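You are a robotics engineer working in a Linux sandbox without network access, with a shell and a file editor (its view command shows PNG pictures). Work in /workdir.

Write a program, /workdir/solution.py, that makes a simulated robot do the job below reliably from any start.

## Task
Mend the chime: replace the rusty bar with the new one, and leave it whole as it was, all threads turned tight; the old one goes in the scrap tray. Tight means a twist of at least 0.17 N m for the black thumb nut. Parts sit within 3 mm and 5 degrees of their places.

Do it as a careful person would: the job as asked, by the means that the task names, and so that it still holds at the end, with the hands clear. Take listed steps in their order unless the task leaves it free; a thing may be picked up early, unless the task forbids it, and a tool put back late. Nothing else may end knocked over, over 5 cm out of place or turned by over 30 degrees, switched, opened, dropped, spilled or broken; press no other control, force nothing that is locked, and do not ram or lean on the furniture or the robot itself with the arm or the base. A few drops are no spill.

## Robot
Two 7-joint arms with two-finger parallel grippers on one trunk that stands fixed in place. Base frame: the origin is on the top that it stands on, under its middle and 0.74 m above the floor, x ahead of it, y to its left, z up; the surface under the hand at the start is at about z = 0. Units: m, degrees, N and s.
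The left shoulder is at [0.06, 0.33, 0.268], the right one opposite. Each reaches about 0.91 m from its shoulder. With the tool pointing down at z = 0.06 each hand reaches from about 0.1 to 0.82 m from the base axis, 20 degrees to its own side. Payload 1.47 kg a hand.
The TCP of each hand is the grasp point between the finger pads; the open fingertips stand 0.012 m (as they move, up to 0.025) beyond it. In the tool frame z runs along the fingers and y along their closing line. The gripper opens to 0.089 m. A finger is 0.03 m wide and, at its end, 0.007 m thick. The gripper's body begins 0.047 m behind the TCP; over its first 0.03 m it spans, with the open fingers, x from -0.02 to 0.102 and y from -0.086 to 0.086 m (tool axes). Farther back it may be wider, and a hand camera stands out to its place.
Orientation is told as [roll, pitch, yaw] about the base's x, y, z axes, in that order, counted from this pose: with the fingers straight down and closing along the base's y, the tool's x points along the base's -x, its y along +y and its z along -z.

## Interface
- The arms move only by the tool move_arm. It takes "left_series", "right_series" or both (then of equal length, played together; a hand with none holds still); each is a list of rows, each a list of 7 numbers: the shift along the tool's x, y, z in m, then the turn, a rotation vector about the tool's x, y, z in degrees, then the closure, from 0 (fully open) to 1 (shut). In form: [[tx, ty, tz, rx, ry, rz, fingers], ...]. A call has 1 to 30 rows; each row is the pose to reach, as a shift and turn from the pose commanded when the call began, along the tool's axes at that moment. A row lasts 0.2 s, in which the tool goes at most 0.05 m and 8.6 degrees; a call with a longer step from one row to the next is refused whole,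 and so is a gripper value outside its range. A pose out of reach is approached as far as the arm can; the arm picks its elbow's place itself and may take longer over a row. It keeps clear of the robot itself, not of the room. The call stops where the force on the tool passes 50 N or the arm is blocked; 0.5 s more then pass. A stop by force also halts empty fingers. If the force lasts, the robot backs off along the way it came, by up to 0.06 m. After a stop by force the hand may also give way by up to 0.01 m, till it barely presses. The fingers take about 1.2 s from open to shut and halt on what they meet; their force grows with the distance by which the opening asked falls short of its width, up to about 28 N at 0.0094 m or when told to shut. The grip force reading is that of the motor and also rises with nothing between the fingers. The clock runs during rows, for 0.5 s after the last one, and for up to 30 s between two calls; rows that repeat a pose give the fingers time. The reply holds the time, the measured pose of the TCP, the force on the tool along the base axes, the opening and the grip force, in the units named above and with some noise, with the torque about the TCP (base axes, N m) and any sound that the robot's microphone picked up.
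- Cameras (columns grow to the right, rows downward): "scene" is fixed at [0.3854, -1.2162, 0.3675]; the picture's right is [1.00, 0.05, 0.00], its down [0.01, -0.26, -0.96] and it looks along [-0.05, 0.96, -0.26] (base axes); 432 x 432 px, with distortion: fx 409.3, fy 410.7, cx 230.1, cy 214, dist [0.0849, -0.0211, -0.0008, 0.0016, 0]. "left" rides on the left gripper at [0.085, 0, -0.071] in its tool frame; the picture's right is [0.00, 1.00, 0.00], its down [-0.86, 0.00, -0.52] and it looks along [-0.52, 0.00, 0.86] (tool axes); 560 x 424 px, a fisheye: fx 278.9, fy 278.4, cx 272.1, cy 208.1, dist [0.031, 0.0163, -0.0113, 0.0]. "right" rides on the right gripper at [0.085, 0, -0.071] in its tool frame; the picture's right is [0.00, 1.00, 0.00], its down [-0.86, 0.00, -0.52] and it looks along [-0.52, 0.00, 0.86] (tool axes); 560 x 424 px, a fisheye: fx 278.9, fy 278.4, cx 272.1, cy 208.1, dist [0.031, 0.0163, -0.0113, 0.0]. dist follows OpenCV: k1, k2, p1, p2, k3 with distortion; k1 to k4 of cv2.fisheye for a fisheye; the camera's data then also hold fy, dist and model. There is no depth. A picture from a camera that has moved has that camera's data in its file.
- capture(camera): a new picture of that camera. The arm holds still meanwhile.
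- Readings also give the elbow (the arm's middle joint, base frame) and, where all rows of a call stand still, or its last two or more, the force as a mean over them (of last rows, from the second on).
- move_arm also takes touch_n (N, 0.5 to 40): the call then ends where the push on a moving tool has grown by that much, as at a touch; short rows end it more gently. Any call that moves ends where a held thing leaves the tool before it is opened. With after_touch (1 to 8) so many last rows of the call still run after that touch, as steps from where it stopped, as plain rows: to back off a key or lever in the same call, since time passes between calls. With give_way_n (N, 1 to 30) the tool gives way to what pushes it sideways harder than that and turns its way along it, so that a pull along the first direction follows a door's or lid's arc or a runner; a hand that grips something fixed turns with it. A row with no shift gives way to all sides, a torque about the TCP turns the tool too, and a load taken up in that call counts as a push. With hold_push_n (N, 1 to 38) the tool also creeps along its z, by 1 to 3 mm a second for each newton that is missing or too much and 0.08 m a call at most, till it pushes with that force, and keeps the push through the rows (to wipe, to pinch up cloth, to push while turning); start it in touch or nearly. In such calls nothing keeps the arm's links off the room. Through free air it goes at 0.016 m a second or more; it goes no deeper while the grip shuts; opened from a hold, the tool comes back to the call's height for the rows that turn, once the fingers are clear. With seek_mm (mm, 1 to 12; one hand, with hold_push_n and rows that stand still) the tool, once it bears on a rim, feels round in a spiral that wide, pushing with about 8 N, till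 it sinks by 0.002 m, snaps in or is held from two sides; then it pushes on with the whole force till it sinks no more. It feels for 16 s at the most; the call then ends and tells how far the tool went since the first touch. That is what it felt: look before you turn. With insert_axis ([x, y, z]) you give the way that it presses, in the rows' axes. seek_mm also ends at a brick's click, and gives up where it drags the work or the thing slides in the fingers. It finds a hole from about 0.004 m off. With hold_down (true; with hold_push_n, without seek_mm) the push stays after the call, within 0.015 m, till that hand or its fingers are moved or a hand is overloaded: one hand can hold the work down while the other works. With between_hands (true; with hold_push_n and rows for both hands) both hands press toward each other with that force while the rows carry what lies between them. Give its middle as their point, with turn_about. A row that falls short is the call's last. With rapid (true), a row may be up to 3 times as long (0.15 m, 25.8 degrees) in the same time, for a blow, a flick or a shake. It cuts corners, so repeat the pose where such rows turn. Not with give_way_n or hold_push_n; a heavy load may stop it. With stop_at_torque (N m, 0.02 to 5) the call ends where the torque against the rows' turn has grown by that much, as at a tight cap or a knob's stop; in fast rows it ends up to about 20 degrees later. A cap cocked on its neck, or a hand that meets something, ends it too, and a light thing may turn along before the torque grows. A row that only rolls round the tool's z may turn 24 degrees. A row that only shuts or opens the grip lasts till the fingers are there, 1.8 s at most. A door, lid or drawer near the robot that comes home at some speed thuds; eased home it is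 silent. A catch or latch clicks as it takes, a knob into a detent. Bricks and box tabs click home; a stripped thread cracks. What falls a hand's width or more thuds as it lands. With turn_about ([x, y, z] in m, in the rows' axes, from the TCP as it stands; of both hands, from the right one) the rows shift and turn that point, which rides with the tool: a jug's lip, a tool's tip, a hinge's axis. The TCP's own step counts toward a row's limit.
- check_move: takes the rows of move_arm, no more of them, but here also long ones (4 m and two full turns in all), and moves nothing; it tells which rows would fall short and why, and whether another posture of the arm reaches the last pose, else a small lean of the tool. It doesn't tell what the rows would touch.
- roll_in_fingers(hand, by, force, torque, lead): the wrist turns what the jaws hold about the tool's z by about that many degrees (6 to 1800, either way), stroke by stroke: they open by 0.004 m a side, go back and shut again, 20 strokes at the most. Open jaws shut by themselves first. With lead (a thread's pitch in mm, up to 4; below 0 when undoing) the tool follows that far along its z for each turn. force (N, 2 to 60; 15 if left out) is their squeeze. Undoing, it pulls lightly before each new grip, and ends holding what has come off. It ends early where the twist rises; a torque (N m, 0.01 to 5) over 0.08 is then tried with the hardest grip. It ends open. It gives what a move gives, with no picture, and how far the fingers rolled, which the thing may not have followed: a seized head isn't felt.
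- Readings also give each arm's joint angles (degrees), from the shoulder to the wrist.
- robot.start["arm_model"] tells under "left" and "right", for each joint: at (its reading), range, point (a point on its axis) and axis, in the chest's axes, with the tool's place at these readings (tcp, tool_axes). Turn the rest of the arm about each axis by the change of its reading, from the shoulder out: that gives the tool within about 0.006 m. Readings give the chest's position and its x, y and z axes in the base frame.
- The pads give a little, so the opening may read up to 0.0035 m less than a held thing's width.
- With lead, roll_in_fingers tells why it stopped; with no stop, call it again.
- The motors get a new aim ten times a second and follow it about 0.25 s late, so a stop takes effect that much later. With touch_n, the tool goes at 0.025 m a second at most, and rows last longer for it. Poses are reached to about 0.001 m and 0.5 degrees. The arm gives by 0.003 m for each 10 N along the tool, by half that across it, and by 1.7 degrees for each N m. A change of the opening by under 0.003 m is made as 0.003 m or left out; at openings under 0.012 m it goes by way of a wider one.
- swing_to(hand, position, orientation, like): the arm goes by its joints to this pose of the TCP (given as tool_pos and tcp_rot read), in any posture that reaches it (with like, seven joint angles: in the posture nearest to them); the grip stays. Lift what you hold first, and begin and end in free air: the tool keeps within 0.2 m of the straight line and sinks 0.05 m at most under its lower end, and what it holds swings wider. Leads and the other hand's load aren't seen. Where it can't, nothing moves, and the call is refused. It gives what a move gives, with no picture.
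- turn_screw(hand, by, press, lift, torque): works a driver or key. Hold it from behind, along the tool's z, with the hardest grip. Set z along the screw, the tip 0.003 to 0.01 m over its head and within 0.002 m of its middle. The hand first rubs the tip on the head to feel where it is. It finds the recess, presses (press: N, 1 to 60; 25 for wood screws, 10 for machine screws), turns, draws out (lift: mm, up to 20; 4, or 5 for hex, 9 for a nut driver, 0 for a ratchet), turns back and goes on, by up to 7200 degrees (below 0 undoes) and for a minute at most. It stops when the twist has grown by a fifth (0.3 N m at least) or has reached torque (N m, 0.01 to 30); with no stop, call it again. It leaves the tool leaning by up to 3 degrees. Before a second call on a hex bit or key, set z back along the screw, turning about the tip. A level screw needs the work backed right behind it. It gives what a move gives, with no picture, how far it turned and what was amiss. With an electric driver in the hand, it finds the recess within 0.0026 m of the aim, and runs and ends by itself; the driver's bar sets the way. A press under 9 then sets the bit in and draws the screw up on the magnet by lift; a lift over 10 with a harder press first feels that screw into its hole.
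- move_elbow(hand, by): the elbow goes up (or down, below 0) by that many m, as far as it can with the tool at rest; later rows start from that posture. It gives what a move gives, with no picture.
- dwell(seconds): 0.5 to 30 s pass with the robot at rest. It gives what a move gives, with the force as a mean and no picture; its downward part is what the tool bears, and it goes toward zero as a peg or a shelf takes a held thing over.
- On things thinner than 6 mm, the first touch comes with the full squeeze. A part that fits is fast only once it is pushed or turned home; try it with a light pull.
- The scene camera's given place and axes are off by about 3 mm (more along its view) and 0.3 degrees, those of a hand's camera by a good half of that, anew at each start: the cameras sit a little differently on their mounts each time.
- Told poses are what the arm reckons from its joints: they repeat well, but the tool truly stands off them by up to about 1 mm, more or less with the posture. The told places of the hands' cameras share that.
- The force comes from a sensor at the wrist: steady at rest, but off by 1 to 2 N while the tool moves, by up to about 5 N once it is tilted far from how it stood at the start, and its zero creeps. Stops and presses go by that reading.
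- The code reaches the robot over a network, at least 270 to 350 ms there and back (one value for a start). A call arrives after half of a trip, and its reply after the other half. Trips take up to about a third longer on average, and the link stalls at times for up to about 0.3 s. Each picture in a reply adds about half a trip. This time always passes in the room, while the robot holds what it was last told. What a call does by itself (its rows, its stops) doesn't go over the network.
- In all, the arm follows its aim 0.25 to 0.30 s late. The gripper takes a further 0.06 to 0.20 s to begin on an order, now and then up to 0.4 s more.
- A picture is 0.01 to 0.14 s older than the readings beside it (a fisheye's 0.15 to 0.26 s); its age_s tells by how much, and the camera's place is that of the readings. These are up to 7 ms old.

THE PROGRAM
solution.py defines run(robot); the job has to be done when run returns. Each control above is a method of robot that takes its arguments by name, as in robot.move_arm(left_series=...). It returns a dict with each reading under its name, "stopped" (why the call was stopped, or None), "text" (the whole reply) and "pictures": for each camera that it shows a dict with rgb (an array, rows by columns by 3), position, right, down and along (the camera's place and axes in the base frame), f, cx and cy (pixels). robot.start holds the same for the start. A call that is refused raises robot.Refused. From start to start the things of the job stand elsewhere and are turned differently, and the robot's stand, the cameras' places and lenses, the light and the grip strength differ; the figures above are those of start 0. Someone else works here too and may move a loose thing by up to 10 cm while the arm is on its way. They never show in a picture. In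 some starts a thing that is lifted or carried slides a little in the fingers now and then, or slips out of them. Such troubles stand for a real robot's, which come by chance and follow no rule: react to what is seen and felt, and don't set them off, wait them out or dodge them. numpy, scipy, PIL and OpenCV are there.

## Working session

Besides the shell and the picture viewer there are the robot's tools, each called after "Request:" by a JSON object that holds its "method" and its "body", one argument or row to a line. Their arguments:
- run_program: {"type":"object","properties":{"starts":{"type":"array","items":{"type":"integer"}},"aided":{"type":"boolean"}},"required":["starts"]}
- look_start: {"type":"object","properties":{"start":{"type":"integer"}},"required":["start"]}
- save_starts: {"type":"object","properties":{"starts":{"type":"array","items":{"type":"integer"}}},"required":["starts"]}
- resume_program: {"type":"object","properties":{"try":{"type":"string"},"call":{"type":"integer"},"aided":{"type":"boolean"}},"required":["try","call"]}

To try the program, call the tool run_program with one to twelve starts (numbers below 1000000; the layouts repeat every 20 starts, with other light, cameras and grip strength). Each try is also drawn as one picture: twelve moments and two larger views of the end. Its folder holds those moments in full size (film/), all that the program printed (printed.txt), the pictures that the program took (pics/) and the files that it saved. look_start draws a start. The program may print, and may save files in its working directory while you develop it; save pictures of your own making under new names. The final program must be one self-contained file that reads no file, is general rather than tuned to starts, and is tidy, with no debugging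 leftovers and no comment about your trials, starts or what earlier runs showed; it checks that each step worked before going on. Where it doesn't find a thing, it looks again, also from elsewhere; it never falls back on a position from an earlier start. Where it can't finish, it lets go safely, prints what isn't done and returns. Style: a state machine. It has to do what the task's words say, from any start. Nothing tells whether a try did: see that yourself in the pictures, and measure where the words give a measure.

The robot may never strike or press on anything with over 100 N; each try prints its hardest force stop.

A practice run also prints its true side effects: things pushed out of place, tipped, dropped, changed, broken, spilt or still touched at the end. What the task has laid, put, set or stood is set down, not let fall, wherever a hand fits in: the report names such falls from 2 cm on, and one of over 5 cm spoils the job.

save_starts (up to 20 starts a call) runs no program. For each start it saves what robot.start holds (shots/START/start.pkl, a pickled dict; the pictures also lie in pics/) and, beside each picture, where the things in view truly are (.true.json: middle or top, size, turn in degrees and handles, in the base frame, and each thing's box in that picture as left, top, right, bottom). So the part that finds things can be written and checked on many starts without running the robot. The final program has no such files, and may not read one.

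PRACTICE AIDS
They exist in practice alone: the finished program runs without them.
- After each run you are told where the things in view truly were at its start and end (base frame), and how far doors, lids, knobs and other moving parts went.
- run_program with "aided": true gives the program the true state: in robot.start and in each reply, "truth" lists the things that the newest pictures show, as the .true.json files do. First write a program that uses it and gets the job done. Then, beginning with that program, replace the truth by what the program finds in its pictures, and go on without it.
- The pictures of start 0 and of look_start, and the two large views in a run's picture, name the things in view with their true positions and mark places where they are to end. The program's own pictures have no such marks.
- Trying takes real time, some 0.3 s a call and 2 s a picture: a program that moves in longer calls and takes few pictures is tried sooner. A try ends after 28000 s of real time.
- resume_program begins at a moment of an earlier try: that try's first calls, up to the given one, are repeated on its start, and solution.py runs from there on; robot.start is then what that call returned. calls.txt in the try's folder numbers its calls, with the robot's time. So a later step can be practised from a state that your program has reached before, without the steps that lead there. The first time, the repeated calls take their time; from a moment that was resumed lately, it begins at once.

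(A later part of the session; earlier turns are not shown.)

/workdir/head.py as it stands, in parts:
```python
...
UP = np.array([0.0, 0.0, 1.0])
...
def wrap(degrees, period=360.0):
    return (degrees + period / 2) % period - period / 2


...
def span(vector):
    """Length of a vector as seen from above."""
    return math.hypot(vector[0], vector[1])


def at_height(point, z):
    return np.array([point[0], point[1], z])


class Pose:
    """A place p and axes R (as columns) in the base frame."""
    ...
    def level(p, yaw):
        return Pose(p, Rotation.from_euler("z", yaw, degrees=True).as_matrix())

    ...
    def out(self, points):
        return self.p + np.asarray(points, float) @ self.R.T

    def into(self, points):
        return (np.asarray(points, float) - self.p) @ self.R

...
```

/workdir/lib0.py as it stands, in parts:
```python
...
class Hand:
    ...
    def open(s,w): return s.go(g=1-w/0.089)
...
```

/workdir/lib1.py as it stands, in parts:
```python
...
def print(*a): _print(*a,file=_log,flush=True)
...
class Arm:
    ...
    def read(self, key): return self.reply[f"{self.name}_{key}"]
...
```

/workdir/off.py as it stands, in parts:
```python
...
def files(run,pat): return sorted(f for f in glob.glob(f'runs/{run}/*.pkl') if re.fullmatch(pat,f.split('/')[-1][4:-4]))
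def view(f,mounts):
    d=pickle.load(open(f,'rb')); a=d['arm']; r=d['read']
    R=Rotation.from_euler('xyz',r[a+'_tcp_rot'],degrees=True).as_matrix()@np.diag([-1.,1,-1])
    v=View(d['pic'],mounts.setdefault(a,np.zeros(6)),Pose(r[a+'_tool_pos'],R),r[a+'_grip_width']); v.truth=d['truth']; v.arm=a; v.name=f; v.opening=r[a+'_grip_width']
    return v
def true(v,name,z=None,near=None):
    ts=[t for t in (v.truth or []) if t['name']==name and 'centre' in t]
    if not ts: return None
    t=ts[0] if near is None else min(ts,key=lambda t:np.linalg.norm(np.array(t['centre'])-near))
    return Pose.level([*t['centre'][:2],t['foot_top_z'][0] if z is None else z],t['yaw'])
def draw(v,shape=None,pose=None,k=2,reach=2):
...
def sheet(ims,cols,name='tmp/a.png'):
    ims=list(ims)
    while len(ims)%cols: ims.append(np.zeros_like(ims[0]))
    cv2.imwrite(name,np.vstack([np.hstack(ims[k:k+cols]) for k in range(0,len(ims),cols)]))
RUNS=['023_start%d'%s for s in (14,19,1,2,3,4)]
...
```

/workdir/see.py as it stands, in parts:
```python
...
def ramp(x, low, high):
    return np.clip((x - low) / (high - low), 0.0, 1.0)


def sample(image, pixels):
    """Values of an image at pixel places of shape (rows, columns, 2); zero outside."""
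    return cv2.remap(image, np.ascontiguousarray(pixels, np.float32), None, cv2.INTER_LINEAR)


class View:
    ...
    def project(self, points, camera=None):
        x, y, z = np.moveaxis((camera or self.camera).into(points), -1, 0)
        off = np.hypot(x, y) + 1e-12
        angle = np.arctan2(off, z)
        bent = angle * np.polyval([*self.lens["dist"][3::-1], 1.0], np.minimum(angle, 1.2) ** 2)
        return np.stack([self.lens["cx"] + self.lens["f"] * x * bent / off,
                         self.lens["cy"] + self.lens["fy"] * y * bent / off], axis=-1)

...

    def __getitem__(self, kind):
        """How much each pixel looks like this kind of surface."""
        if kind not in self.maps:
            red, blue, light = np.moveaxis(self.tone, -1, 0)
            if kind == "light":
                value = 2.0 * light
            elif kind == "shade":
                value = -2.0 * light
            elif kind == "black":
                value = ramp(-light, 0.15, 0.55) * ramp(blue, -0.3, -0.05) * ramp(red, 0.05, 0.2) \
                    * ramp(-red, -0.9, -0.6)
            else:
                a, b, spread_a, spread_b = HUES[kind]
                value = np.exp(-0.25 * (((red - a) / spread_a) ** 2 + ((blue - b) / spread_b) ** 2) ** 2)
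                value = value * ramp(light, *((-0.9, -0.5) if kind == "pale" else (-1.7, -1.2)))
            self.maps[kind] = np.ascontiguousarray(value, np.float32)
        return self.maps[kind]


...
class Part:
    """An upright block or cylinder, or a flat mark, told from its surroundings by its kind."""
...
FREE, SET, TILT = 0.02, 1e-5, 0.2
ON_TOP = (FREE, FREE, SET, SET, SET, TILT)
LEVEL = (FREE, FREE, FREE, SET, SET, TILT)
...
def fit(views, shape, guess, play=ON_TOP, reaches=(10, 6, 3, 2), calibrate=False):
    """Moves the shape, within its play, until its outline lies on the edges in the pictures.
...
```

View /workdir/tmp/a.png

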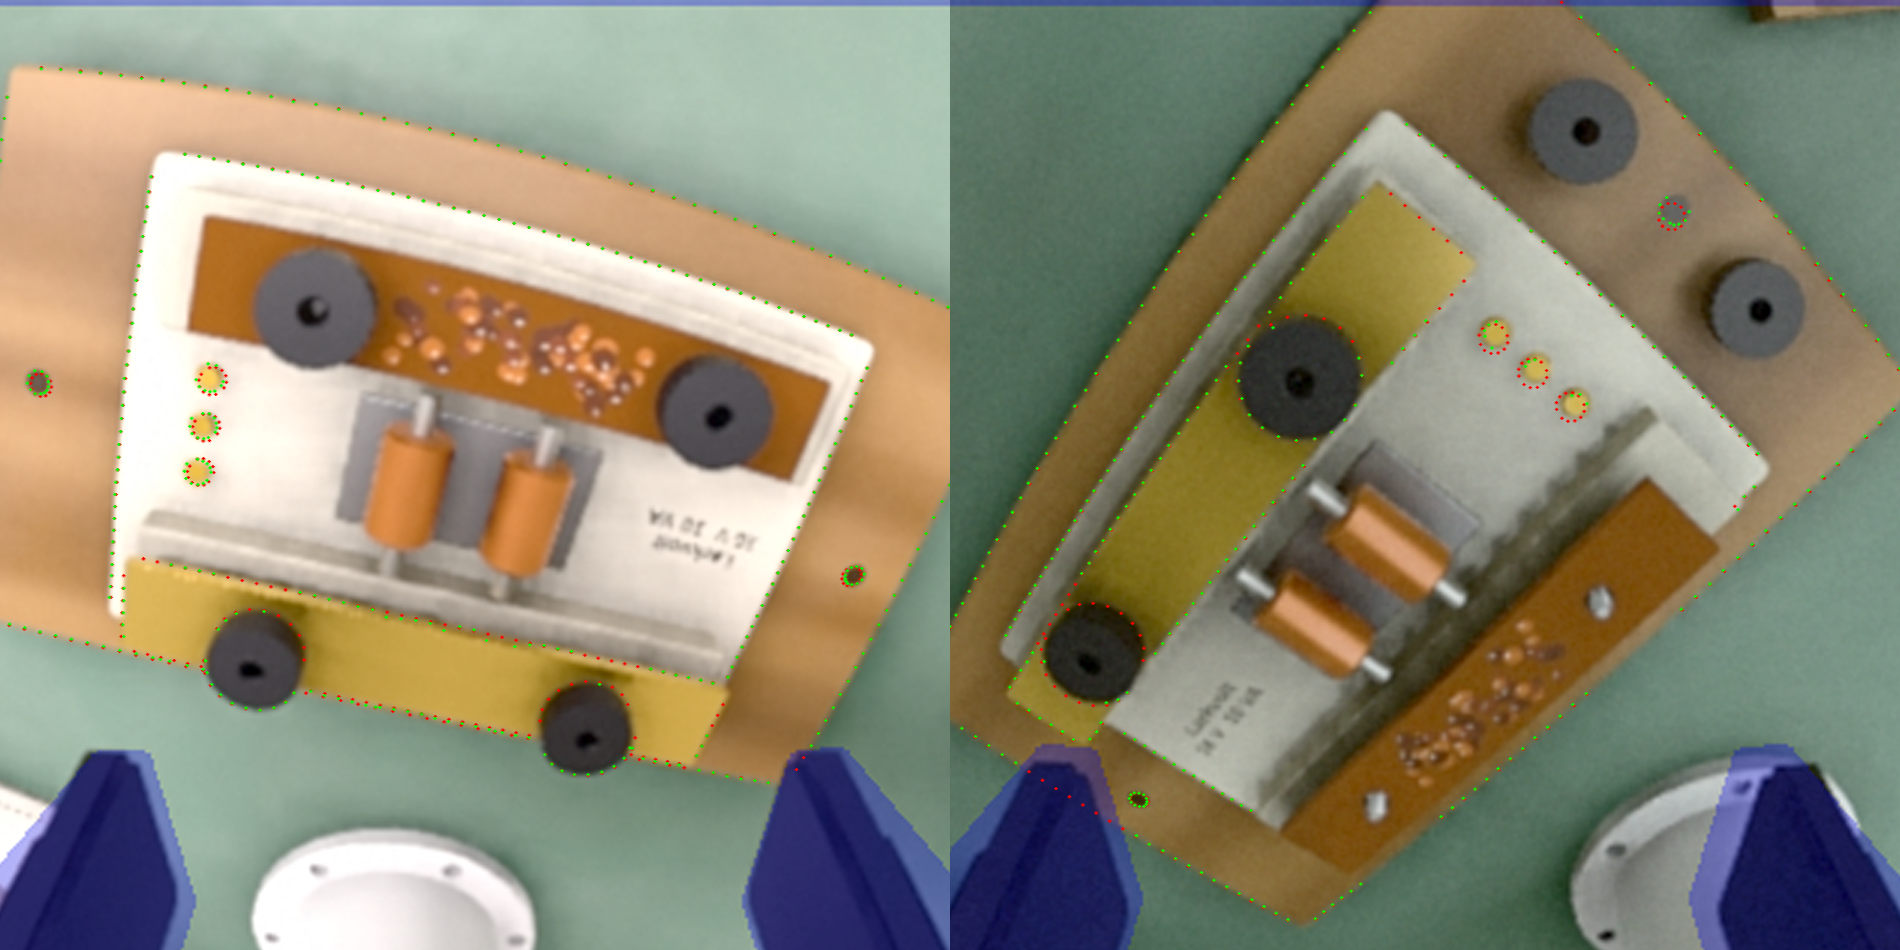

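```bash
cd /workdir && python - <<'E'
s=open('see.py').read()
s=s.replace('''                value = ramp(-light, 0.15, 0.55) * ramp(blue, -0.3, -0.05) * ramp(red, 0.05, 0.2) \\
                    * ramp(-red, -0.9, -0.6)
''','''                value = np.clip(0.7 - 1.2 * light, 0.0, 2.5) * ramp(blue, -0.25, -0.02) \\
                    * ramp(red, 0.05, 0.18) * ramp(-red, -0.9, -0.6)
''')
s=s.replace('''    def __getitem__(self, kind):''','''    def likeness(self, kind, points):
        """From -1 (unlike) to 1 (like this kind) at a grid of base-frame points; 0 where unseen."""
        pixels = self.project(points)
        return (2 * np.clip(sample(self[kind], pixels), 0, 1) - 1) * sample(self.clear, pixels)

    def __getitem__(self, kind):''')
s=s.replace('''ON_TOP = (FREE, FREE, SET, SET, SET, TILT)''','''ON_TOP = (FREE, FREE, 0.0005, 0.002, 0.002, TILT)''')
s+='''

Patch = namedtuple("Patch", "kind z half middle hole weight", defaults=((0.0, 0.0), (0.0, 0.0), 1.0))


def seek(view, pattern, around, radius, foot=0.0, grain=0.003, yaws=range(0, 180, 5), count=3):
    """The level poses near a place at which a pattern of coloured patches matches best."""
    size = max(np.hypot(*np.add(patch.half, np.abs(patch.middle))) for patch in pattern)
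    inner, border = round(radius / grain), math.ceil(size / grain)
    line = np.arange(-inner - border, inner + border + 1) * grain
    grid = np.dstack([*np.meshgrid(line, line), np.zeros((len(line),) * 2)]) + at_height(around, foot)
    plans = [view.likeness(patch.kind, grid + UP * patch.z) for patch in pattern]
    stencil = np.dstack(np.meshgrid(line[inner:-inner], line[inner:-inner]))
    scores = np.zeros((len(yaws), 2 * inner + 1, 2 * inner + 1))
    for score, yaw in zip(scores, yaws):
        local = stencil @ Pose.level(UP, yaw).R[:2, :2]
        for patch, plan in zip(pattern, plans):
            off = np.abs(local - patch.middle)
            inside = (off < patch.half).all(axis=2) & ~(off < patch.hole).all(axis=2)
            score += patch.weight * cv2.matchTemplate(plan, inside.astype(np.float32), cv2.TM_CCORR) / inside.sum()
    scores /= sum(abs(patch.weight) for patch in pattern)
    found, apart = [], max(2, round(0.02 / grain))
    for _ in range(count):
        turn, row, column = np.unravel_index(scores.argmax(), scores.shape)
        if scores[turn, row, column] < 0.35:
            break
        found.append((Pose.level(grid[row + border, column + border], yaws[turn]), scores[turn, row, column]))
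        scores[:, max(0, row - apart):row + apart + 1, max(0, column - apart):column + apart + 1] = -1
    return found
'''
open('see.py','w').write(s)
E
cat > shapes.py <<'E'


# ---------------------------------------------------------------- the things of the job
# Each has its origin in the middle of its foot, x along its length.

Thing = namedtuple("Thing", "name shape pattern grain yaws")

LEDGE, SEAT, STUD_TOP = 0.018, 0.050, 0.061
STUD_U, BAR_V = 0.0455, 0.046
BAR_HALF, BAR_THICK = (0.076, 0.014), 0.004
NUT_RADIUS, NUT_HIGH = 0.0125, 0.016
HALF_TURN = range(0, 180, 5)


def cover_shape(foot):
    top = foot + 0.06
    return [Part("pale", (0.1045, 0.0755), (foot, top), step=0.005),
            Part("wood", (0.02, 0.06), (top, top + 0.018), bevel=0.003),
            *(Part("shade", (0.0014, 0.05), (top + 0.0004,) * 2, (side * (0.04 + 0.009 * k), 0.0),
                   fine=True, step=0.02) for side in (-1, 1) for k in range(7))]


def cover_pattern(foot):
    return [Patch("pale", foot + 0.06, (0.1, 0.072), hole=(0.03, 0.08)),
            Patch("wood", foot + 0.078, (0.018, 0.058))]


def bar(name, kind):
    return Thing(name, [Part(kind, BAR_HALF, (0.0, BAR_THICK), step=0.003),
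                        *(Part("not " + kind, 0.004, (BAR_THICK,) * 2, (u, 0.0), fine=True)
                          for u in (-STUD_U, STUD_U))],
                 [Patch(kind, BAR_THICK, (0.075, 0.013)),
                  Patch(kind, BAR_THICK, (0.09, 0.026), hole=(0.079, 0.017), weight=-1.0)],
                 0.002, range(0, 180, 4))


BOARD = Part("wood", (0.15, 0.09), (0.0, LEDGE), bevel=0.003, step=0.006)
COVER = Thing("cover", cover_shape(0.0), cover_pattern(0.0), 0.004, HALF_TURN)
CLOSED_CHIME = Thing("chime", [BOARD, *cover_shape(LEDGE)], cover_pattern(LEDGE), 0.004, HALF_TURN)
OPEN_CHIME = Thing(
    "open chime",
    [BOARD,
     Part("pale", (0.1005, 0.0713), (LEDGE, 0.0246), bevel=0.002),
     Part("brass", (0.086, 0.014), (SEAT, SEAT + BAR_THICK), (0.0, BAR_V)),
     Part(None, (0.077, 0.015), (SEAT, SEAT + BAR_THICK), (0.0, -BAR_V)),
     *(Part(None, (0.083, 0.02), (0.024, 0.042), (0.0, v)) for v in (-BAR_V, BAR_V)),
     *(Part("black" if v > 0 else None, NUT_RADIUS, (0.06, 0.07), (u, v), bevel=0.001)
       for u in (-STUD_U, STUD_U) for v in (-BAR_V, BAR_V))],
    [Patch("brass", SEAT + BAR_THICK, (0.085, 0.013), (0.0, BAR_V), weight=0.5),
     Patch("wood", LEDGE, (0.148, 0.088), hole=(0.104, 0.09)),
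     Patch("wood", LEDGE, (0.17, 0.11), hole=(0.153, 0.093), weight=-1.0)],
    0.004, range(0, 360, 5))
OLD_BAR, NEW_BAR = bar("rusty bar", "rust"), bar("new bar", "pale")
TRAY = Thing("scrap tray", [Part("red", (0.1, 0.055), (0.0, 0.025), bevel=0.002)],
             [Patch("red", 0.025, (0.098, 0.053)),
              Patch("red", 0.025, (0.12, 0.075), hole=(0.104, 0.059), weight=-1.0)], 0.004, HALF_TURN)
NUT = Thing("nut", [Part("black", NUT_RADIUS, (0.006, NUT_HIGH), bevel=0.001, step=0.002)],
            [Patch("black", 0.012, (0.009, 0.009)),
             Patch("black", 0.012, (0.022, 0.022), hole=(0.015, 0.015), weight=-1.0)], 0.0015, [0])
E
python - <<'E'
s=open('/workdir/see.py').read()
s=s.replace('''            if kind == "light":
                value = 2.0 * light
            elif kind == "shade":''','''            if kind.startswith("not "):
                value = 1.0 - self[kind[4:]]
            elif kind == "shade":''')
open('/workdir/see.py','w').write(s)
E
cat >> off.py <<'E'
def calibrated(run):
    m={}
    for tag,th in (('cover[123]',CLOSED_CHIME),('nopen',OPEN_CHIME)):
        vs=[view(f,m) for f in files(run,tag)]
        if vs: fit(vs,th.shape,true(vs[-1],'door chime base',0),ON_TOP,calibrate=True)
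    return m
E
cat > t7.py <<'E'
from off import *
for run in RUNS:
    m=calibrated(run); print(run,{k:(np.r_[x[:3]*1000,np.degrees(x[3:])]) for k,x in m.items()})
    if run not in sys.argv[1:]: continue
    ref=None
    for f in files(run,'cover[0123]|cover|coverlow|open|overnut|nonuts|nopen|old|oldlow|withnew|done|newdown|tight|nutheld'):
        v=view(f,m); t=true(v,'door chime base',0)
        if t is None: continue
        ref=ref or t
        r=fit([v],(CLOSED_CHIME if 'cover' in f else OPEN_CHIME).shape,t)
        print(f.split('/')[-1][:-4],v.arm[0],ref.into(t.p)[:2]*1000,ref.into(r.pose.out([0,-BAR_V,SEAT]))*1000-[0,-46,50],'%.2f t%.2f s%.2f d%.2f'%(r.pose.yaw,r.pose.tilt,r.share,r.doubt*1000))
E
python t7.py 023_start2
```

```text
023_start14 {'left': array([-0.93,  1.64, -4.26, -0.09,  0.04,  0.05]), 'right': array([ 0.55, -0.25,  2.79, -0.06,  0.05,  0.01])}
023_start19 {'right': array([ 1.23,  0.38, -2.15,  0.01,  0.02, -0.03]), 'left': array([ 0.43, -1.4 ,  2.59, -0.17,  0.03,  0.  ])}
023_start1 {'left': array([-0.5 , -1.96,  3.49, -0.14, -0.  ,  0.01]), 'right': array([ 0.95,  0.5 , -0.13, -0.03, -0.01, -0.03])}
023_start2 {'left': array([ 0.39, -0.22,  5.95, -0.19,  0.08,  0.05]), 'right': array([ 0.89,  0.81,  2.69, -0.22, -0.14, -0.1 ])}
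005_cover0 l [0. 0.] [0.16 0.18 0.07] -45.09 t0.04 s0.93 d0.15
006_cover1 l [0. 0.] [ 0.39 -0.17  0.  ] -45.02 t0.06 s0.92 d0.12
007_cover2 l [0. 0.] [ 0.35 -0.14  0.01] -45.08 t0.04 s0.92 d0.12
008_cover3 l [0. 0.] [ 0.34 -0.16  0.04] -45.03 t0.05 s0.88 d0.10
009_cover l [0. 0.] [ 0.35 -0.19 -0.04] -45.07 t0.05 s0.84 d0.10
010_cover l [0. 0.] [ 0.64 -0.04  0.06] -45.01 t0.06 s0.87 d0.09
011_coverlow l [0. 0.] [ 0.47  0.03 -0.08] -45.02 t0.07 s0.89 d0.07
024_open l [-0.    1.41] [ 0.65  0.68 -0.16] -45.19 t0.08 s0.77 d0.09
025_open l [-0.    1.41] [ 0.17  0.57 -0.03] -45.11 t0.04 s0.88 d0.10
026_open l [-0.    1.41] [0.05 0.13 0.16] -45.14 t0.09 s0.92 d0.10
027_overnut l [-0.    1.41] [-0.07  0.67  0.31] -45.10 t0.09 s0.90 d0.09
028_nutheld l [0.71 0.71] [0.29 0.44 0.46] -45.17 t0.03 s0.77 d0.26
029_nutheld l [0.71 0.71] [0.58 0.22 0.48] -45.16 t0.04 s0.81 d0.26
030_nutheld l [0.71 0.71] [-0.79 -0.15  0.53] -45.30 t0.00 s0.59 d0.69
032_overnut l [0.71 0.71] [0.77 0.25 0.05] -45.13 t0.06 s0.93 d0.11
033_nutheld l [0.71 0.71] [0.32 0.67 0.42] -45.28 t0.04 s0.68 d0.10
034_nutheld l [0.71 0.71] [0.66 0.79 0.26] -45.25 t0.04 s0.70 d0.10
035_nutheld l [0.71 0.71] [-1.12  0.35  0.71] -45.27 t0.02 s0.63 d0.34
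037_nonuts l [0.71 0.71] [ 0.33  0.16 -0.02] -45.29 t0.04 s0.84 d0.11
039_nopen r [0.71 0.71] [-0.8   0.28 -0.22] -45.20 t0.03 s0.88 d0.10
040_nopen r [0.71 0.71] [-0.63  0.36  0.08] -45.18 t0.01 s0.90 d0.11
041_nopen r [0.71 0.71] [-0.83  0.34  0.01] -45.19 t0.04 s0.90 d0.12
042_old r [0.71 0.71] [-0.84  0.43  0.07] -45.24 t0.05 s0.92 d0.12
043_old r [0.71 0.71] [-0.43  0.13  0.23] -45.15 t0.02 s0.85 d0.10
044_oldlow r [0.71 0.71] [-0.44 -0.01  0.38] -45.14 t0.04 s0.79 d0.12
061_newdown r [0.71 0.71] [-0.7   0.2   0.06] -45.16 t0.01 s0.80 d0.10
062_withnew l [0.71 0.71] [0.24 0.38 0.08] -45.23 t0.04 s0.85 d0.11
067_nutheld l [0.71 0.71] [-0.47  0.23  0.56] -45.28 t0.03 s0.67 d0.25
068_nutheld l [0.71 0.71] [0.75 0.63 0.35] -45.33 t0.04 s0.70 d0.09
069_nutheld l [0.71 0.71] [0.59 0.79 0.71] -45.34 t0.06 s0.63 d0.10
070_nutheld l [-0.    1.41] [-0.02  1.05  0.45] -45.55 t0.03 s0.63 d0.09
071_nutheld l [0.71 0.71] [-0.37  0.19  0.44] -45.26 t0.00 s0.76 d0.32
072_tight l [-0.    1.41] [-0.13  0.18 -0.06] -45.36 t0.04 s0.83 d0.19
073_overnut l [-0.    1.41] [-0.09  0.03  0.52] -45.33 t0.04 s0.87 d0.25
079_nutheld l [-0.    1.41] [-0.94  0.34  0.33] -45.35 t0.01 s0.66 d0.35
080_nutheld l [-0.    1.41] [0.13 0.69 0.09] -45.41 t0.03 s0.89 d0.11
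081_nutheld l [-0.    1.41] [0.04 0.72 0.2 ] -45.42 t0.05 s0.82 d0.13
082_nutheld l [-0.    1.41] [0.33 1.21 0.2 ] -45.41 t0.08 s0.82 d0.13
083_nutheld l [-0.    1.41] [-0.73  0.37  0.48] -45.35 t0.02 s0.76 d0.15
084_tight l [-0.    1.41] [-0.88  1.62  0.3 ] -45.34 t0.03 s0.85 d0.14
085_overnut l [-0.    1.41] [-0.66  1.13  0.32] -45.27 t0.05 s0.82 d0.11
087_overnut l [-0.    1.41] [-0.71  0.92  0.34] -45.31 t0.04 s0.88 d0.13
089_overnut l [-0.    2.83] [-0.16  1.42  0.19] -45.23 t0.02 s0.83 d0.12
091_done l [-0.    2.83] [ 0.02  2.1  -0.02] -45.24 t0.01 s0.80 d0.12
023_start3 {'left': array([-0.3 ,  0.34, -1.63, -0.12,  0.01,  0.02]), 'right': array([ 0.37, -0.91,  3.58, -0.17, -0.18, -0.11])}
023_start4 {'left': array([-0.25, -1.39,  0.05, -0.08,  0.13,  0.08]), 'right': array([ 1.4 ,  0.82,  3.73, -0.04,  0.01, -0.01])}
```

```bash
cd /workdir && cat > t8.py <<'E'
from off import *
import time
for run in RUNS:
    m={}; print(run)
    for f in files(run,'survey|nearA'):
        v=view(f,m); out=[]
        for th,name,foot,rad in ((CLOSED_CHIME,'door chime base',0,.55),(TRAY,'scrap tray',0,.55),(NEW_BAR,'new bar',.0172,.3)):
            t0=time.time(); t=true(v,name,foot)
            around=v.tool.p if th is not NEW_BAR else (t.p if t else v.tool.p)+[.05,.03,0]
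            s=''
            for g,sc in seek(v,th.pattern,around,rad,foot,th.grain,th.yaws):
                r=fit([v],th.shape,g,ON_TOP)
                s+=' (%.2f s%.2f d%.1f e%s)'%(sc,r.share,r.doubt*1000,'%.0f/%.0f/%.1f'%(span(g.p-t.p)*1000,span(r.pose.p-t.p)*1000,wrap(r.pose.yaw-t.yaw,180)) if t else '-')
            out.append(th.name[:5]+s)
        print('  ',f.split('/')[-1][:-4],v.arm[0],' | '.join(out))
print(time.time()-t0)
E
python t8.py
```

```text
023_start14
   000_survey l chime (0.83 s0.09 d3.2 e-) (0.81 s0.59 d0.6 e-) (0.73 s0.08 d3.2 e-) | scrap | new b (0.76 s0.50 d0.6 e4/2/-0.5) (0.68 s0.38 d1.3 e29/34/-0.3) (0.55 s0.40 d20.0 e22/22/-0.5)
   001_survey r chime (0.63 s0.10 d1.4 e-) (0.58 s0.10 d1.4 e-) (0.54 s0.08 d4.4 e-) | scrap (0.67 s0.95 d0.3 e3/1/-0.3) (0.63 s0.59 d20.0 e34/34/-0.4) (0.47 s0.94 d0.4 e29/11/-0.4) | new b (0.95 s0.87 d0.5 e4/3/-0.5) (0.75 s0.67 d0.7 e146/148/-10.7) (0.72 s0.61 d1.1 e21/32/-0.7)
   002_nearA r chime (0.76 s0.64 d0.8 e-) (0.68 s0.03 d2.4 e-) (0.64 s0.08 d1.2 e-) | scrap (0.80 s0.73 d0.4 e6/7/-0.2) (0.63 s0.86 d0.4 e25/12/-0.3) (0.57 s0.47 d20.0 e38/37/-0.3) | new b (0.94 s0.81 d0.5 e4/3/-0.6) (0.76 s0.72 d0.7 e146/148/-10.8) (0.71 s0.81 d0.5 e22/3/-0.6)
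   003_nearA r chime (0.86 s0.59 d0.4 e4/2/-0.3) (0.69 s0.03 d2.5 e489/511/-22.9) (0.62 s0.07 d1.1 e474/477/-85.7) | scrap | new b (0.96 s0.92 d0.4 e0/2/-0.4) (0.74 s0.60 d0.9 e25/35/-0.4) (0.72 s0.59 d1.0 e24/32/-0.5)
023_start19
   000_survey l chime (0.61 s0.12 d1.2 e375/376/-84.2) (0.59 s0.05 d2.9 e382/382/-47.1) (0.54 s0.09 d2.3 e372/382/-85.7) | scrap (0.37 s0.60 d0.5 e4/8/0.1) | new b (0.89 s0.69 d0.5 e3/4/0.3) (0.65 s0.68 d0.5 e27/4/0.3) (0.65 s0.45 d20.0 e26/26/0.2)
   001_survey r chime (0.89 s0.78 d0.3 e10/0/0.0) (0.68 s0.03 d2.5 e644/659/-26.6) (0.62 s0.07 d0.9 e634/634/-85.3) | scrap | new b (0.56 s0.41 d0.6 e233/233/12.0) (0.49 s0.41 d0.6 e190/191/-77.8) (0.48 s0.34 d2.2 e305/305/12.0)
   002_nearA l chime (0.77 s0.62 d0.8 e6/1/-0.0) (0.67 s0.04 d2.1 e593/614/-24.4) (0.63 s0.08 d1.2 e573/573/-85.3) | scrap (0.80 s0.70 d0.4 e8/8/0.1) (0.64 s0.56 d0.4 e20/15/0.0) (0.58 s0.45 d20.0 e39/39/0.0) | new b (0.96 s0.85 d0.6 e0/0/0.4) (0.73 s0.60 d20.0 e26/26/0.4) (0.73 s0.59 d20.0 e26/26/0.4)
   003_nearA l chime (0.89 s0.64 d0.4 e2/0/-0.0) (0.67 s0.03 d2.7 e492/516/-23.0) (0.60 s0.04 d2.2 e499/522/-8.7) | scrap | new b (0.90 s0.80 d0.5 e3/2/0.5) (0.67 s0.61 d20.0 e23/23/0.6) (0.66 s0.58 d20.0 e29/29/0.4)
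023_start1
   000_survey l chime (0.98 s0.84 d0.3 e4/2/-0.0) (0.68 s0.28 d17.8 e26/39/0.3) (0.56 s0.53 d0.7 e31/16/-0.1) | scrap | new b (0.53 s0.41 d0.9 e171/173/82.0) (0.53 s0.41 d1.0 e390/390/82.1) (0.52 s0.41 d0.7 e194/193/82.1)
   001_survey r chime (0.86 s0.78 d0.3 e6/2/0.1) (0.55 s0.14 d3.2 e532/544/-33.9) (0.53 s0.12 d3.6 e511/487/-32.9) | scrap | new b (0.82 s0.80 d0.4 e4/3/0.5) (0.59 s0.33 d0.8 e289/289/-8.1) (0.58 s0.59 d20.0 e25/25/0.5)
   002_nearA r chime (0.75 s0.64 d0.7 e6/1/0.2) (0.67 s0.04 d2.0 e588/605/-24.3) (0.61 s0.08 d1.2 e570/570/-86.3) | scrap (0.80 s0.72 d0.3 e8/8/0.4) (0.65 s0.55 d0.4 e17/14/0.3) (0.59 s0.43 d19.6 e35/32/0.0) | new b (0.97 s0.88 d0.6 e4/2/0.7) (0.74 s0.71 d0.8 e357/360/-15.1) (0.73 s0.59 d1.6 e23/32/0.7)
   003_nearA r chime (0.89 s0.63 d0.4 e4/2/0.2) (0.69 s0.02 d2.5 e490/508/-20.6) (0.63 s0.07 d1.1 e473/476/-85.3) | scrap | new b (0.90 s0.80 d0.4 e4/3/0.6) (0.73 s0.41 d0.6 e358/362/-15.5) (0.65 s0.60 d20.0 e24/24/0.7)
023_start2
   000_survey l chime (0.94 s0.73 d0.4 e3/3/-0.2) (0.63 s0.40 d19.1 e30/15/-0.2) (0.55 s0.52 d0.7 e30/7/-0.3) | scrap | new b (0.53 s0.42 d1.3 e329/329/3.8) (0.52 s0.77 d0.8 e4/7/0.3) (0.50 s0.30 d1.1 e174/171/80.7)
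   001_survey r chime (0.68 s0.08 d5.1 e587/579/-2.1) (0.66 s0.11 d4.9 e688/680/0.7) (0.66 s0.10 d6.6 e619/605/-2.6) | scrap (0.55 s0.31 d0.7 e6/7/3.7) (0.52 s0.27 d20.0 e31/31/-0.2) (0.46 s0.13 d20.0 e60/60/5.1) | new b (0.98 s0.91 d0.5 e4/2/0.2) (0.76 s0.41 d0.7 e317/322/4.0) (0.74 s0.59 d1.1 e23/32/0.2)
   002_nearA r chime (0.65 s0.59 d0.8 e2/2/-0.1) (0.62 s0.04 d2.4 e593/600/-29.1) (0.58 s0.08 d1.3 e614/622/3.9) | scrap (0.73 s0.70 d0.4 e11/7/-0.1) (0.63 s0.88 d0.4 e18/13/-0.0) (0.51 s0.45 d20.0 e38/38/-0.2) | new b (0.99 s0.88 d0.6 e3/1/0.2) (0.77 s0.73 d0.6 e316/318/3.7) (0.74 s0.61 d1.2 e24/33/0.2)
   003_nearA r chime (0.71 s0.62 d0.4 e2/2/-0.0) (0.60 s0.03 d2.3 e493/510/-33.0) (0.55 s0.09 d1.4 e516/523/3.8) | scrap | new b (0.97 s0.96 d0.4 e3/3/0.3) (0.73 s0.60 d0.8 e23/31/0.4) (0.72 s0.38 d1.4 e317/321/4.0)
023_start3
   000_survey l chime (0.95 s0.78 d0.4 e4/3/-0.5) (0.69 s0.78 d0.4 e35/3/-0.5) (0.56 s0.09 d3.9 e338/373/-24.0) | scrap | new b (0.54 s0.85 d0.6 e7/1/-0.0) (0.52 s0.34 d1.2 e181/180/-58.5) (0.51 s0.40 d0.8 e166/165/-57.5)
   001_survey r chime (0.60 s0.11 d5.8 e641/637/1.5) (0.58 s0.10 d5.3 e608/611/-2.8) (0.57 s0.11 d4.7 e671/669/-0.1) | scrap | new b (0.96 s0.96 d0.5 e3/3/-0.2) (0.75 s0.59 d1.1 e20/32/-0.1) (0.75 s0.59 d0.9 e25/36/-0.2)
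   002_nearA r chime (0.71 s0.55 d0.8 e2/1/-0.3) (0.63 s0.04 d2.2 e589/599/-29.7) (0.57 s0.08 d1.3 e608/620/3.9) | scrap (0.79 s0.77 d0.4 e10/6/-0.2) (0.68 s0.93 d0.4 e19/13/-0.2) (0.56 s0.49 d20.0 e38/38/-0.1) | new b (0.97 s0.91 d0.6 e3/1/-0.2) (0.79 s0.71 d0.8 e233/235/29.0) (0.76 s0.91 d0.6 e25/1/-0.2)
   003_nearA r chime (0.84 s0.55 d0.5 e2/1/-0.3) (0.63 s0.03 d2.1 e495/510/-33.7) (0.57 s0.07 d1.1 e480/478/-85.4) | scrap | new b (0.96 s0.97 d0.5 e4/3/-0.3) (0.76 s0.61 d1.0 e18/31/-0.3) (0.74 s0.59 d1.0 e27/36/-0.3)
023_start4
   000_survey l chime (0.98 s0.87 d0.3 e1/2/-0.1) (0.71 s0.87 d0.3 e31/2/-0.1) (0.55 s0.58 d0.7 e29/15/-0.1) | scrap | new b (0.53 s0.41 d1.0 e184/185/-86.1) (0.51 s0.36 d0.8 e174/174/-86.0) (0.49 s0.40 d0.8 e240/242/3.8)
   001_survey r chime (0.59 s0.44 d0.4 e3/7/-0.0) (0.39 s0.13 d0.6 e167/165/-7.3) | scrap | new b (0.92 s1.00 d0.4 e4/4/0.1) (0.68 s0.60 d0.8 e29/33/0.1) (0.66 s0.60 d0.8 e30/36/0.1)
   002_nearA r chime (0.74 s0.57 d0.9 e4/4/-0.2) (0.62 s0.04 d2.3 e587/597/-29.3) (0.55 s0.02 d2.5 e574/559/-39.6) | scrap (0.80 s0.77 d0.4 e8/7/-0.1) (0.67 s0.95 d0.4 e21/13/-0.1) (0.58 s0.49 d1.4 e37/43/-0.1) | new b (0.96 s0.99 d0.5 e4/4/0.0) (0.76 s0.42 d0.7 e215/219/-3.1) (0.71 s0.58 d1.3 e30/36/0.0)
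   003_nearA r chime (0.80 s0.54 d0.7 e4/4/0.1) (0.61 s0.03 d2.6 e493/510/-21.9) (0.54 s0.02 d3.0 e476/459/-32.8) | scrap | new b (0.95 s0.98 d0.4 e4/4/0.0) (0.70 s0.60 d0.8 e27/32/0.2) (0.69 s0.60 d0.8 e31/37/-0.2)
0.19657158851623535
```

```bash
cd /workdir && cat > t9.py <<'E'
from off import *
ims=[]
for run in RUNS[1:4:2]:
    m=calibrated(run)
    v=view(files(run,'tray')[0],m); t=true(v,'scrap tray',0); r=fit([v],TRAY.shape,t); print(t.into(r.pose.p)*1000,r.share)
    a=draw(v,TRAY.shape,t,k=2)[:560,250:850]; ims.append(a)
    ims.append(cv2.resize(cv2.cvtColor((v['red']*255).astype(np.uint8),cv2.COLOR_GRAY2BGR),None,fx=2,fy=2)[:560,250:850])
    v=view(files(run,'nutdown')[1],m); ims.append(cv2.resize(cv2.cvtColor((v['black']*100).astype(np.uint8),cv2.COLOR_GRAY2BGR),None,fx=2,fy=2)[:560,250:850])
sheet(ims,3)
E
python t9.py
```

```text
[ 0.69 -0.36  0.24] 0.7465753424657534
[-0.22 -0.05  0.66] 0.9726027397260274
```

View /workdir/tmp/a.png

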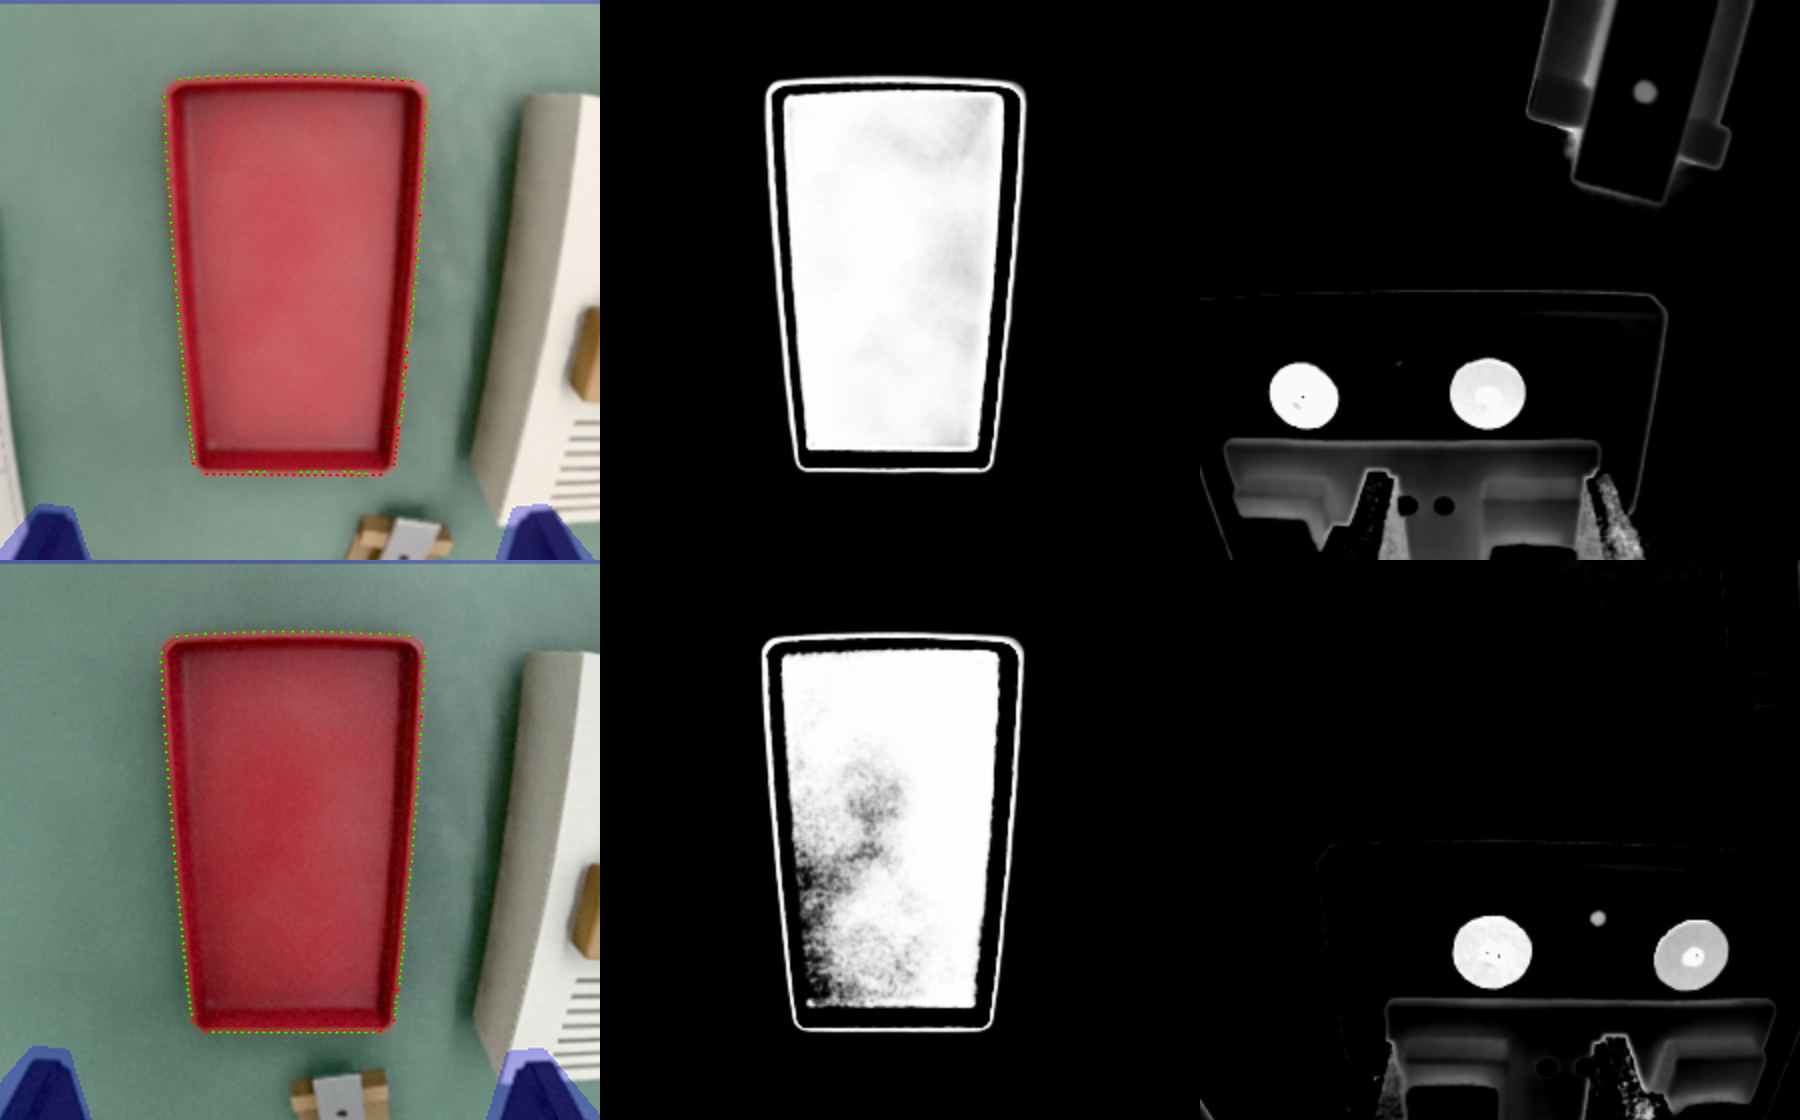

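```bash
cd /workdir && cat > t10.py <<'E'
from off import *
rng=np.random.default_rng(0); S=defaultdict(list)
def grab(v,name,pose,half,z,mid=(0,0),n=150,hole=None):
    q=rng.uniform(-1,1,(n,2))*half
    if hole is not None: q=q[~hole(q)]
    px=v.project(pose.out(np.c_[q+mid,np.full(len(q),z)]))[None]; ok=sample(v.clear,px)[0]>.99
    S[name].append(sample(v.tone.astype(np.float32),px)[0][ok])
for run in RUNS:
    m=calibrated(run)
    for f in files(run,'.*'):
        tag=f.split('/')[-1][4:-4]; v=view(f,m); c=true(v,'door chime base',0)
        if c and tag in('open','nopen','overnut','withnew','done','nonuts','old','tight'):
            grab(v,'brass',c,(.025,.011),.054,(0,.046)); grab(v,'brass',c,(.008,.011),.054,(.075,.046))
            grab(v,'chassis',c,(.02,.018),.0246,(-.065,0)); grab(v,'ledge',c,(.015,.02),.018,(-.125,.05)); 
            for u in(-1,1): grab(v,'nut',c,(.008,.008),.07,(u*.0455,.046),hole=lambda q:np.hypot(*q.T)<.005)
            grab(v,'table',c,(.1,.02),0,(0,.125))
        if tag in('open','nopen','old','oldheld','olddown'):
            t=true(v,'rusty bar')
            if t: grab(v,'rust',t,(.006,.011),.004,(.068,0)); grab(v,'rustmid',t,(.025,.011),.004)
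        if tag in('new','newheld','newdown','withnew','done','nearB','nearA'):
            t=true(v,'new bar')
            if t: grab(v,'new',t,(.025,.011),.004); grab(v,'new',t,(.006,.011),.004,(.068,0))
        if tag in('cover1','cover2','cover3','ncover','coverheld','coveraside','coverdown'):
            t=true(v,'chime cover')
            if t: grab(v,'cover',t,(.1,.006),.06,(0,.066),hole=lambda q:abs(q[:,0])<.03); grab(v,'handle',t,(.016,.05),.078)
        if tag in('tray',):
            t=true(v,'scrap tray',0); grab(v,'tray',t,(.096,.051),.025,n=600)
        if tag in('loosenut','withnew','nonuts','nopen'):
            for t in v.truth:
                if t['name']=='black thumb nut' and t['centre'][2]<.03: grab(v,'loosenut',Pose.level(t['centre'],0),(.008,.008),.008,hole=lambda q:np.hypot(*q.T)<.005)
for k,a in S.items():
    a=np.vstack(a); print(k,len(a),*[np.percentile(a[:,i],[1,5,50,95,99]) for i in range(3)])
E
python t10.py
```

```text
new 26668 [0.24 0.25 0.27 0.33 0.35] [0.04 0.1  0.14 0.19 0.2 ] [-0.26 -0.07  0.28  0.8   0.9 ]
cover 9583 [0.23 0.26 0.3  0.34 0.37] [0.04 0.05 0.08 0.13 0.15] [0.38 0.46 0.64 0.9  0.95]
handle 15423 [0.5  0.52 0.61 0.72 0.76] [-1.31 -1.01 -0.44 -0.19 -0.13] [-1.06 -0.78 -0.14  0.24  0.36]
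brass 28905 [0.33 0.39 0.5  0.57 0.58] [-1.8  -1.54 -1.05 -0.11  0.03] [-0.53 -0.33 -0.02  0.81  0.87]
chassis 14444 [0.27 0.28 0.31 0.36 0.37] [0.01 0.04 0.07 0.11 0.13] [-0.53  0.17  0.5   0.7   0.75]
ledge 13673 [0.3  0.45 0.64 0.71 0.74] [-1.25 -1.1  -0.62 -0.27  0.21] [-1.62 -1.12 -0.21  0.05  0.12]
nut 20920 [0.13 0.17 0.31 0.42 0.47] [-0.24 -0.11  0.19  0.31  0.34] [-1.8  -1.66 -1.29 -0.39 -0.16]
table 13010 [-0.14 -0.08 -0.02  0.25  0.5 ] [-0.97 -0.09 -0.02  0.02  0.12] [-1.42 -0.4  -0.1   0.13  0.23]
rust 11700 [0.35 0.88 0.94 1.01 1.03] [-2.51 -2.26 -1.79 -1.32  0.13] [-0.7  -0.67 -0.55 -0.37 -0.33]
rustmid 11666 [0.68 0.76 0.94 1.1  1.22] [-2.53 -2.24 -1.19 -0.3  -0.16] [-1.39 -1.13 -0.55 -0.11  0.06]
loosenut 10007 [0.12 0.19 0.28 0.37 0.42] [-0.11 -0.02  0.2   0.29  0.33] [-1.73 -1.64 -0.6  -0.16 -0.08]
tray 3600 [1.25 1.32 1.68 3.14 3.54] [-0.48  0.04  0.23  0.63  0.91] [-1.52 -1.24 -0.33 -0.08 -0.03]
```

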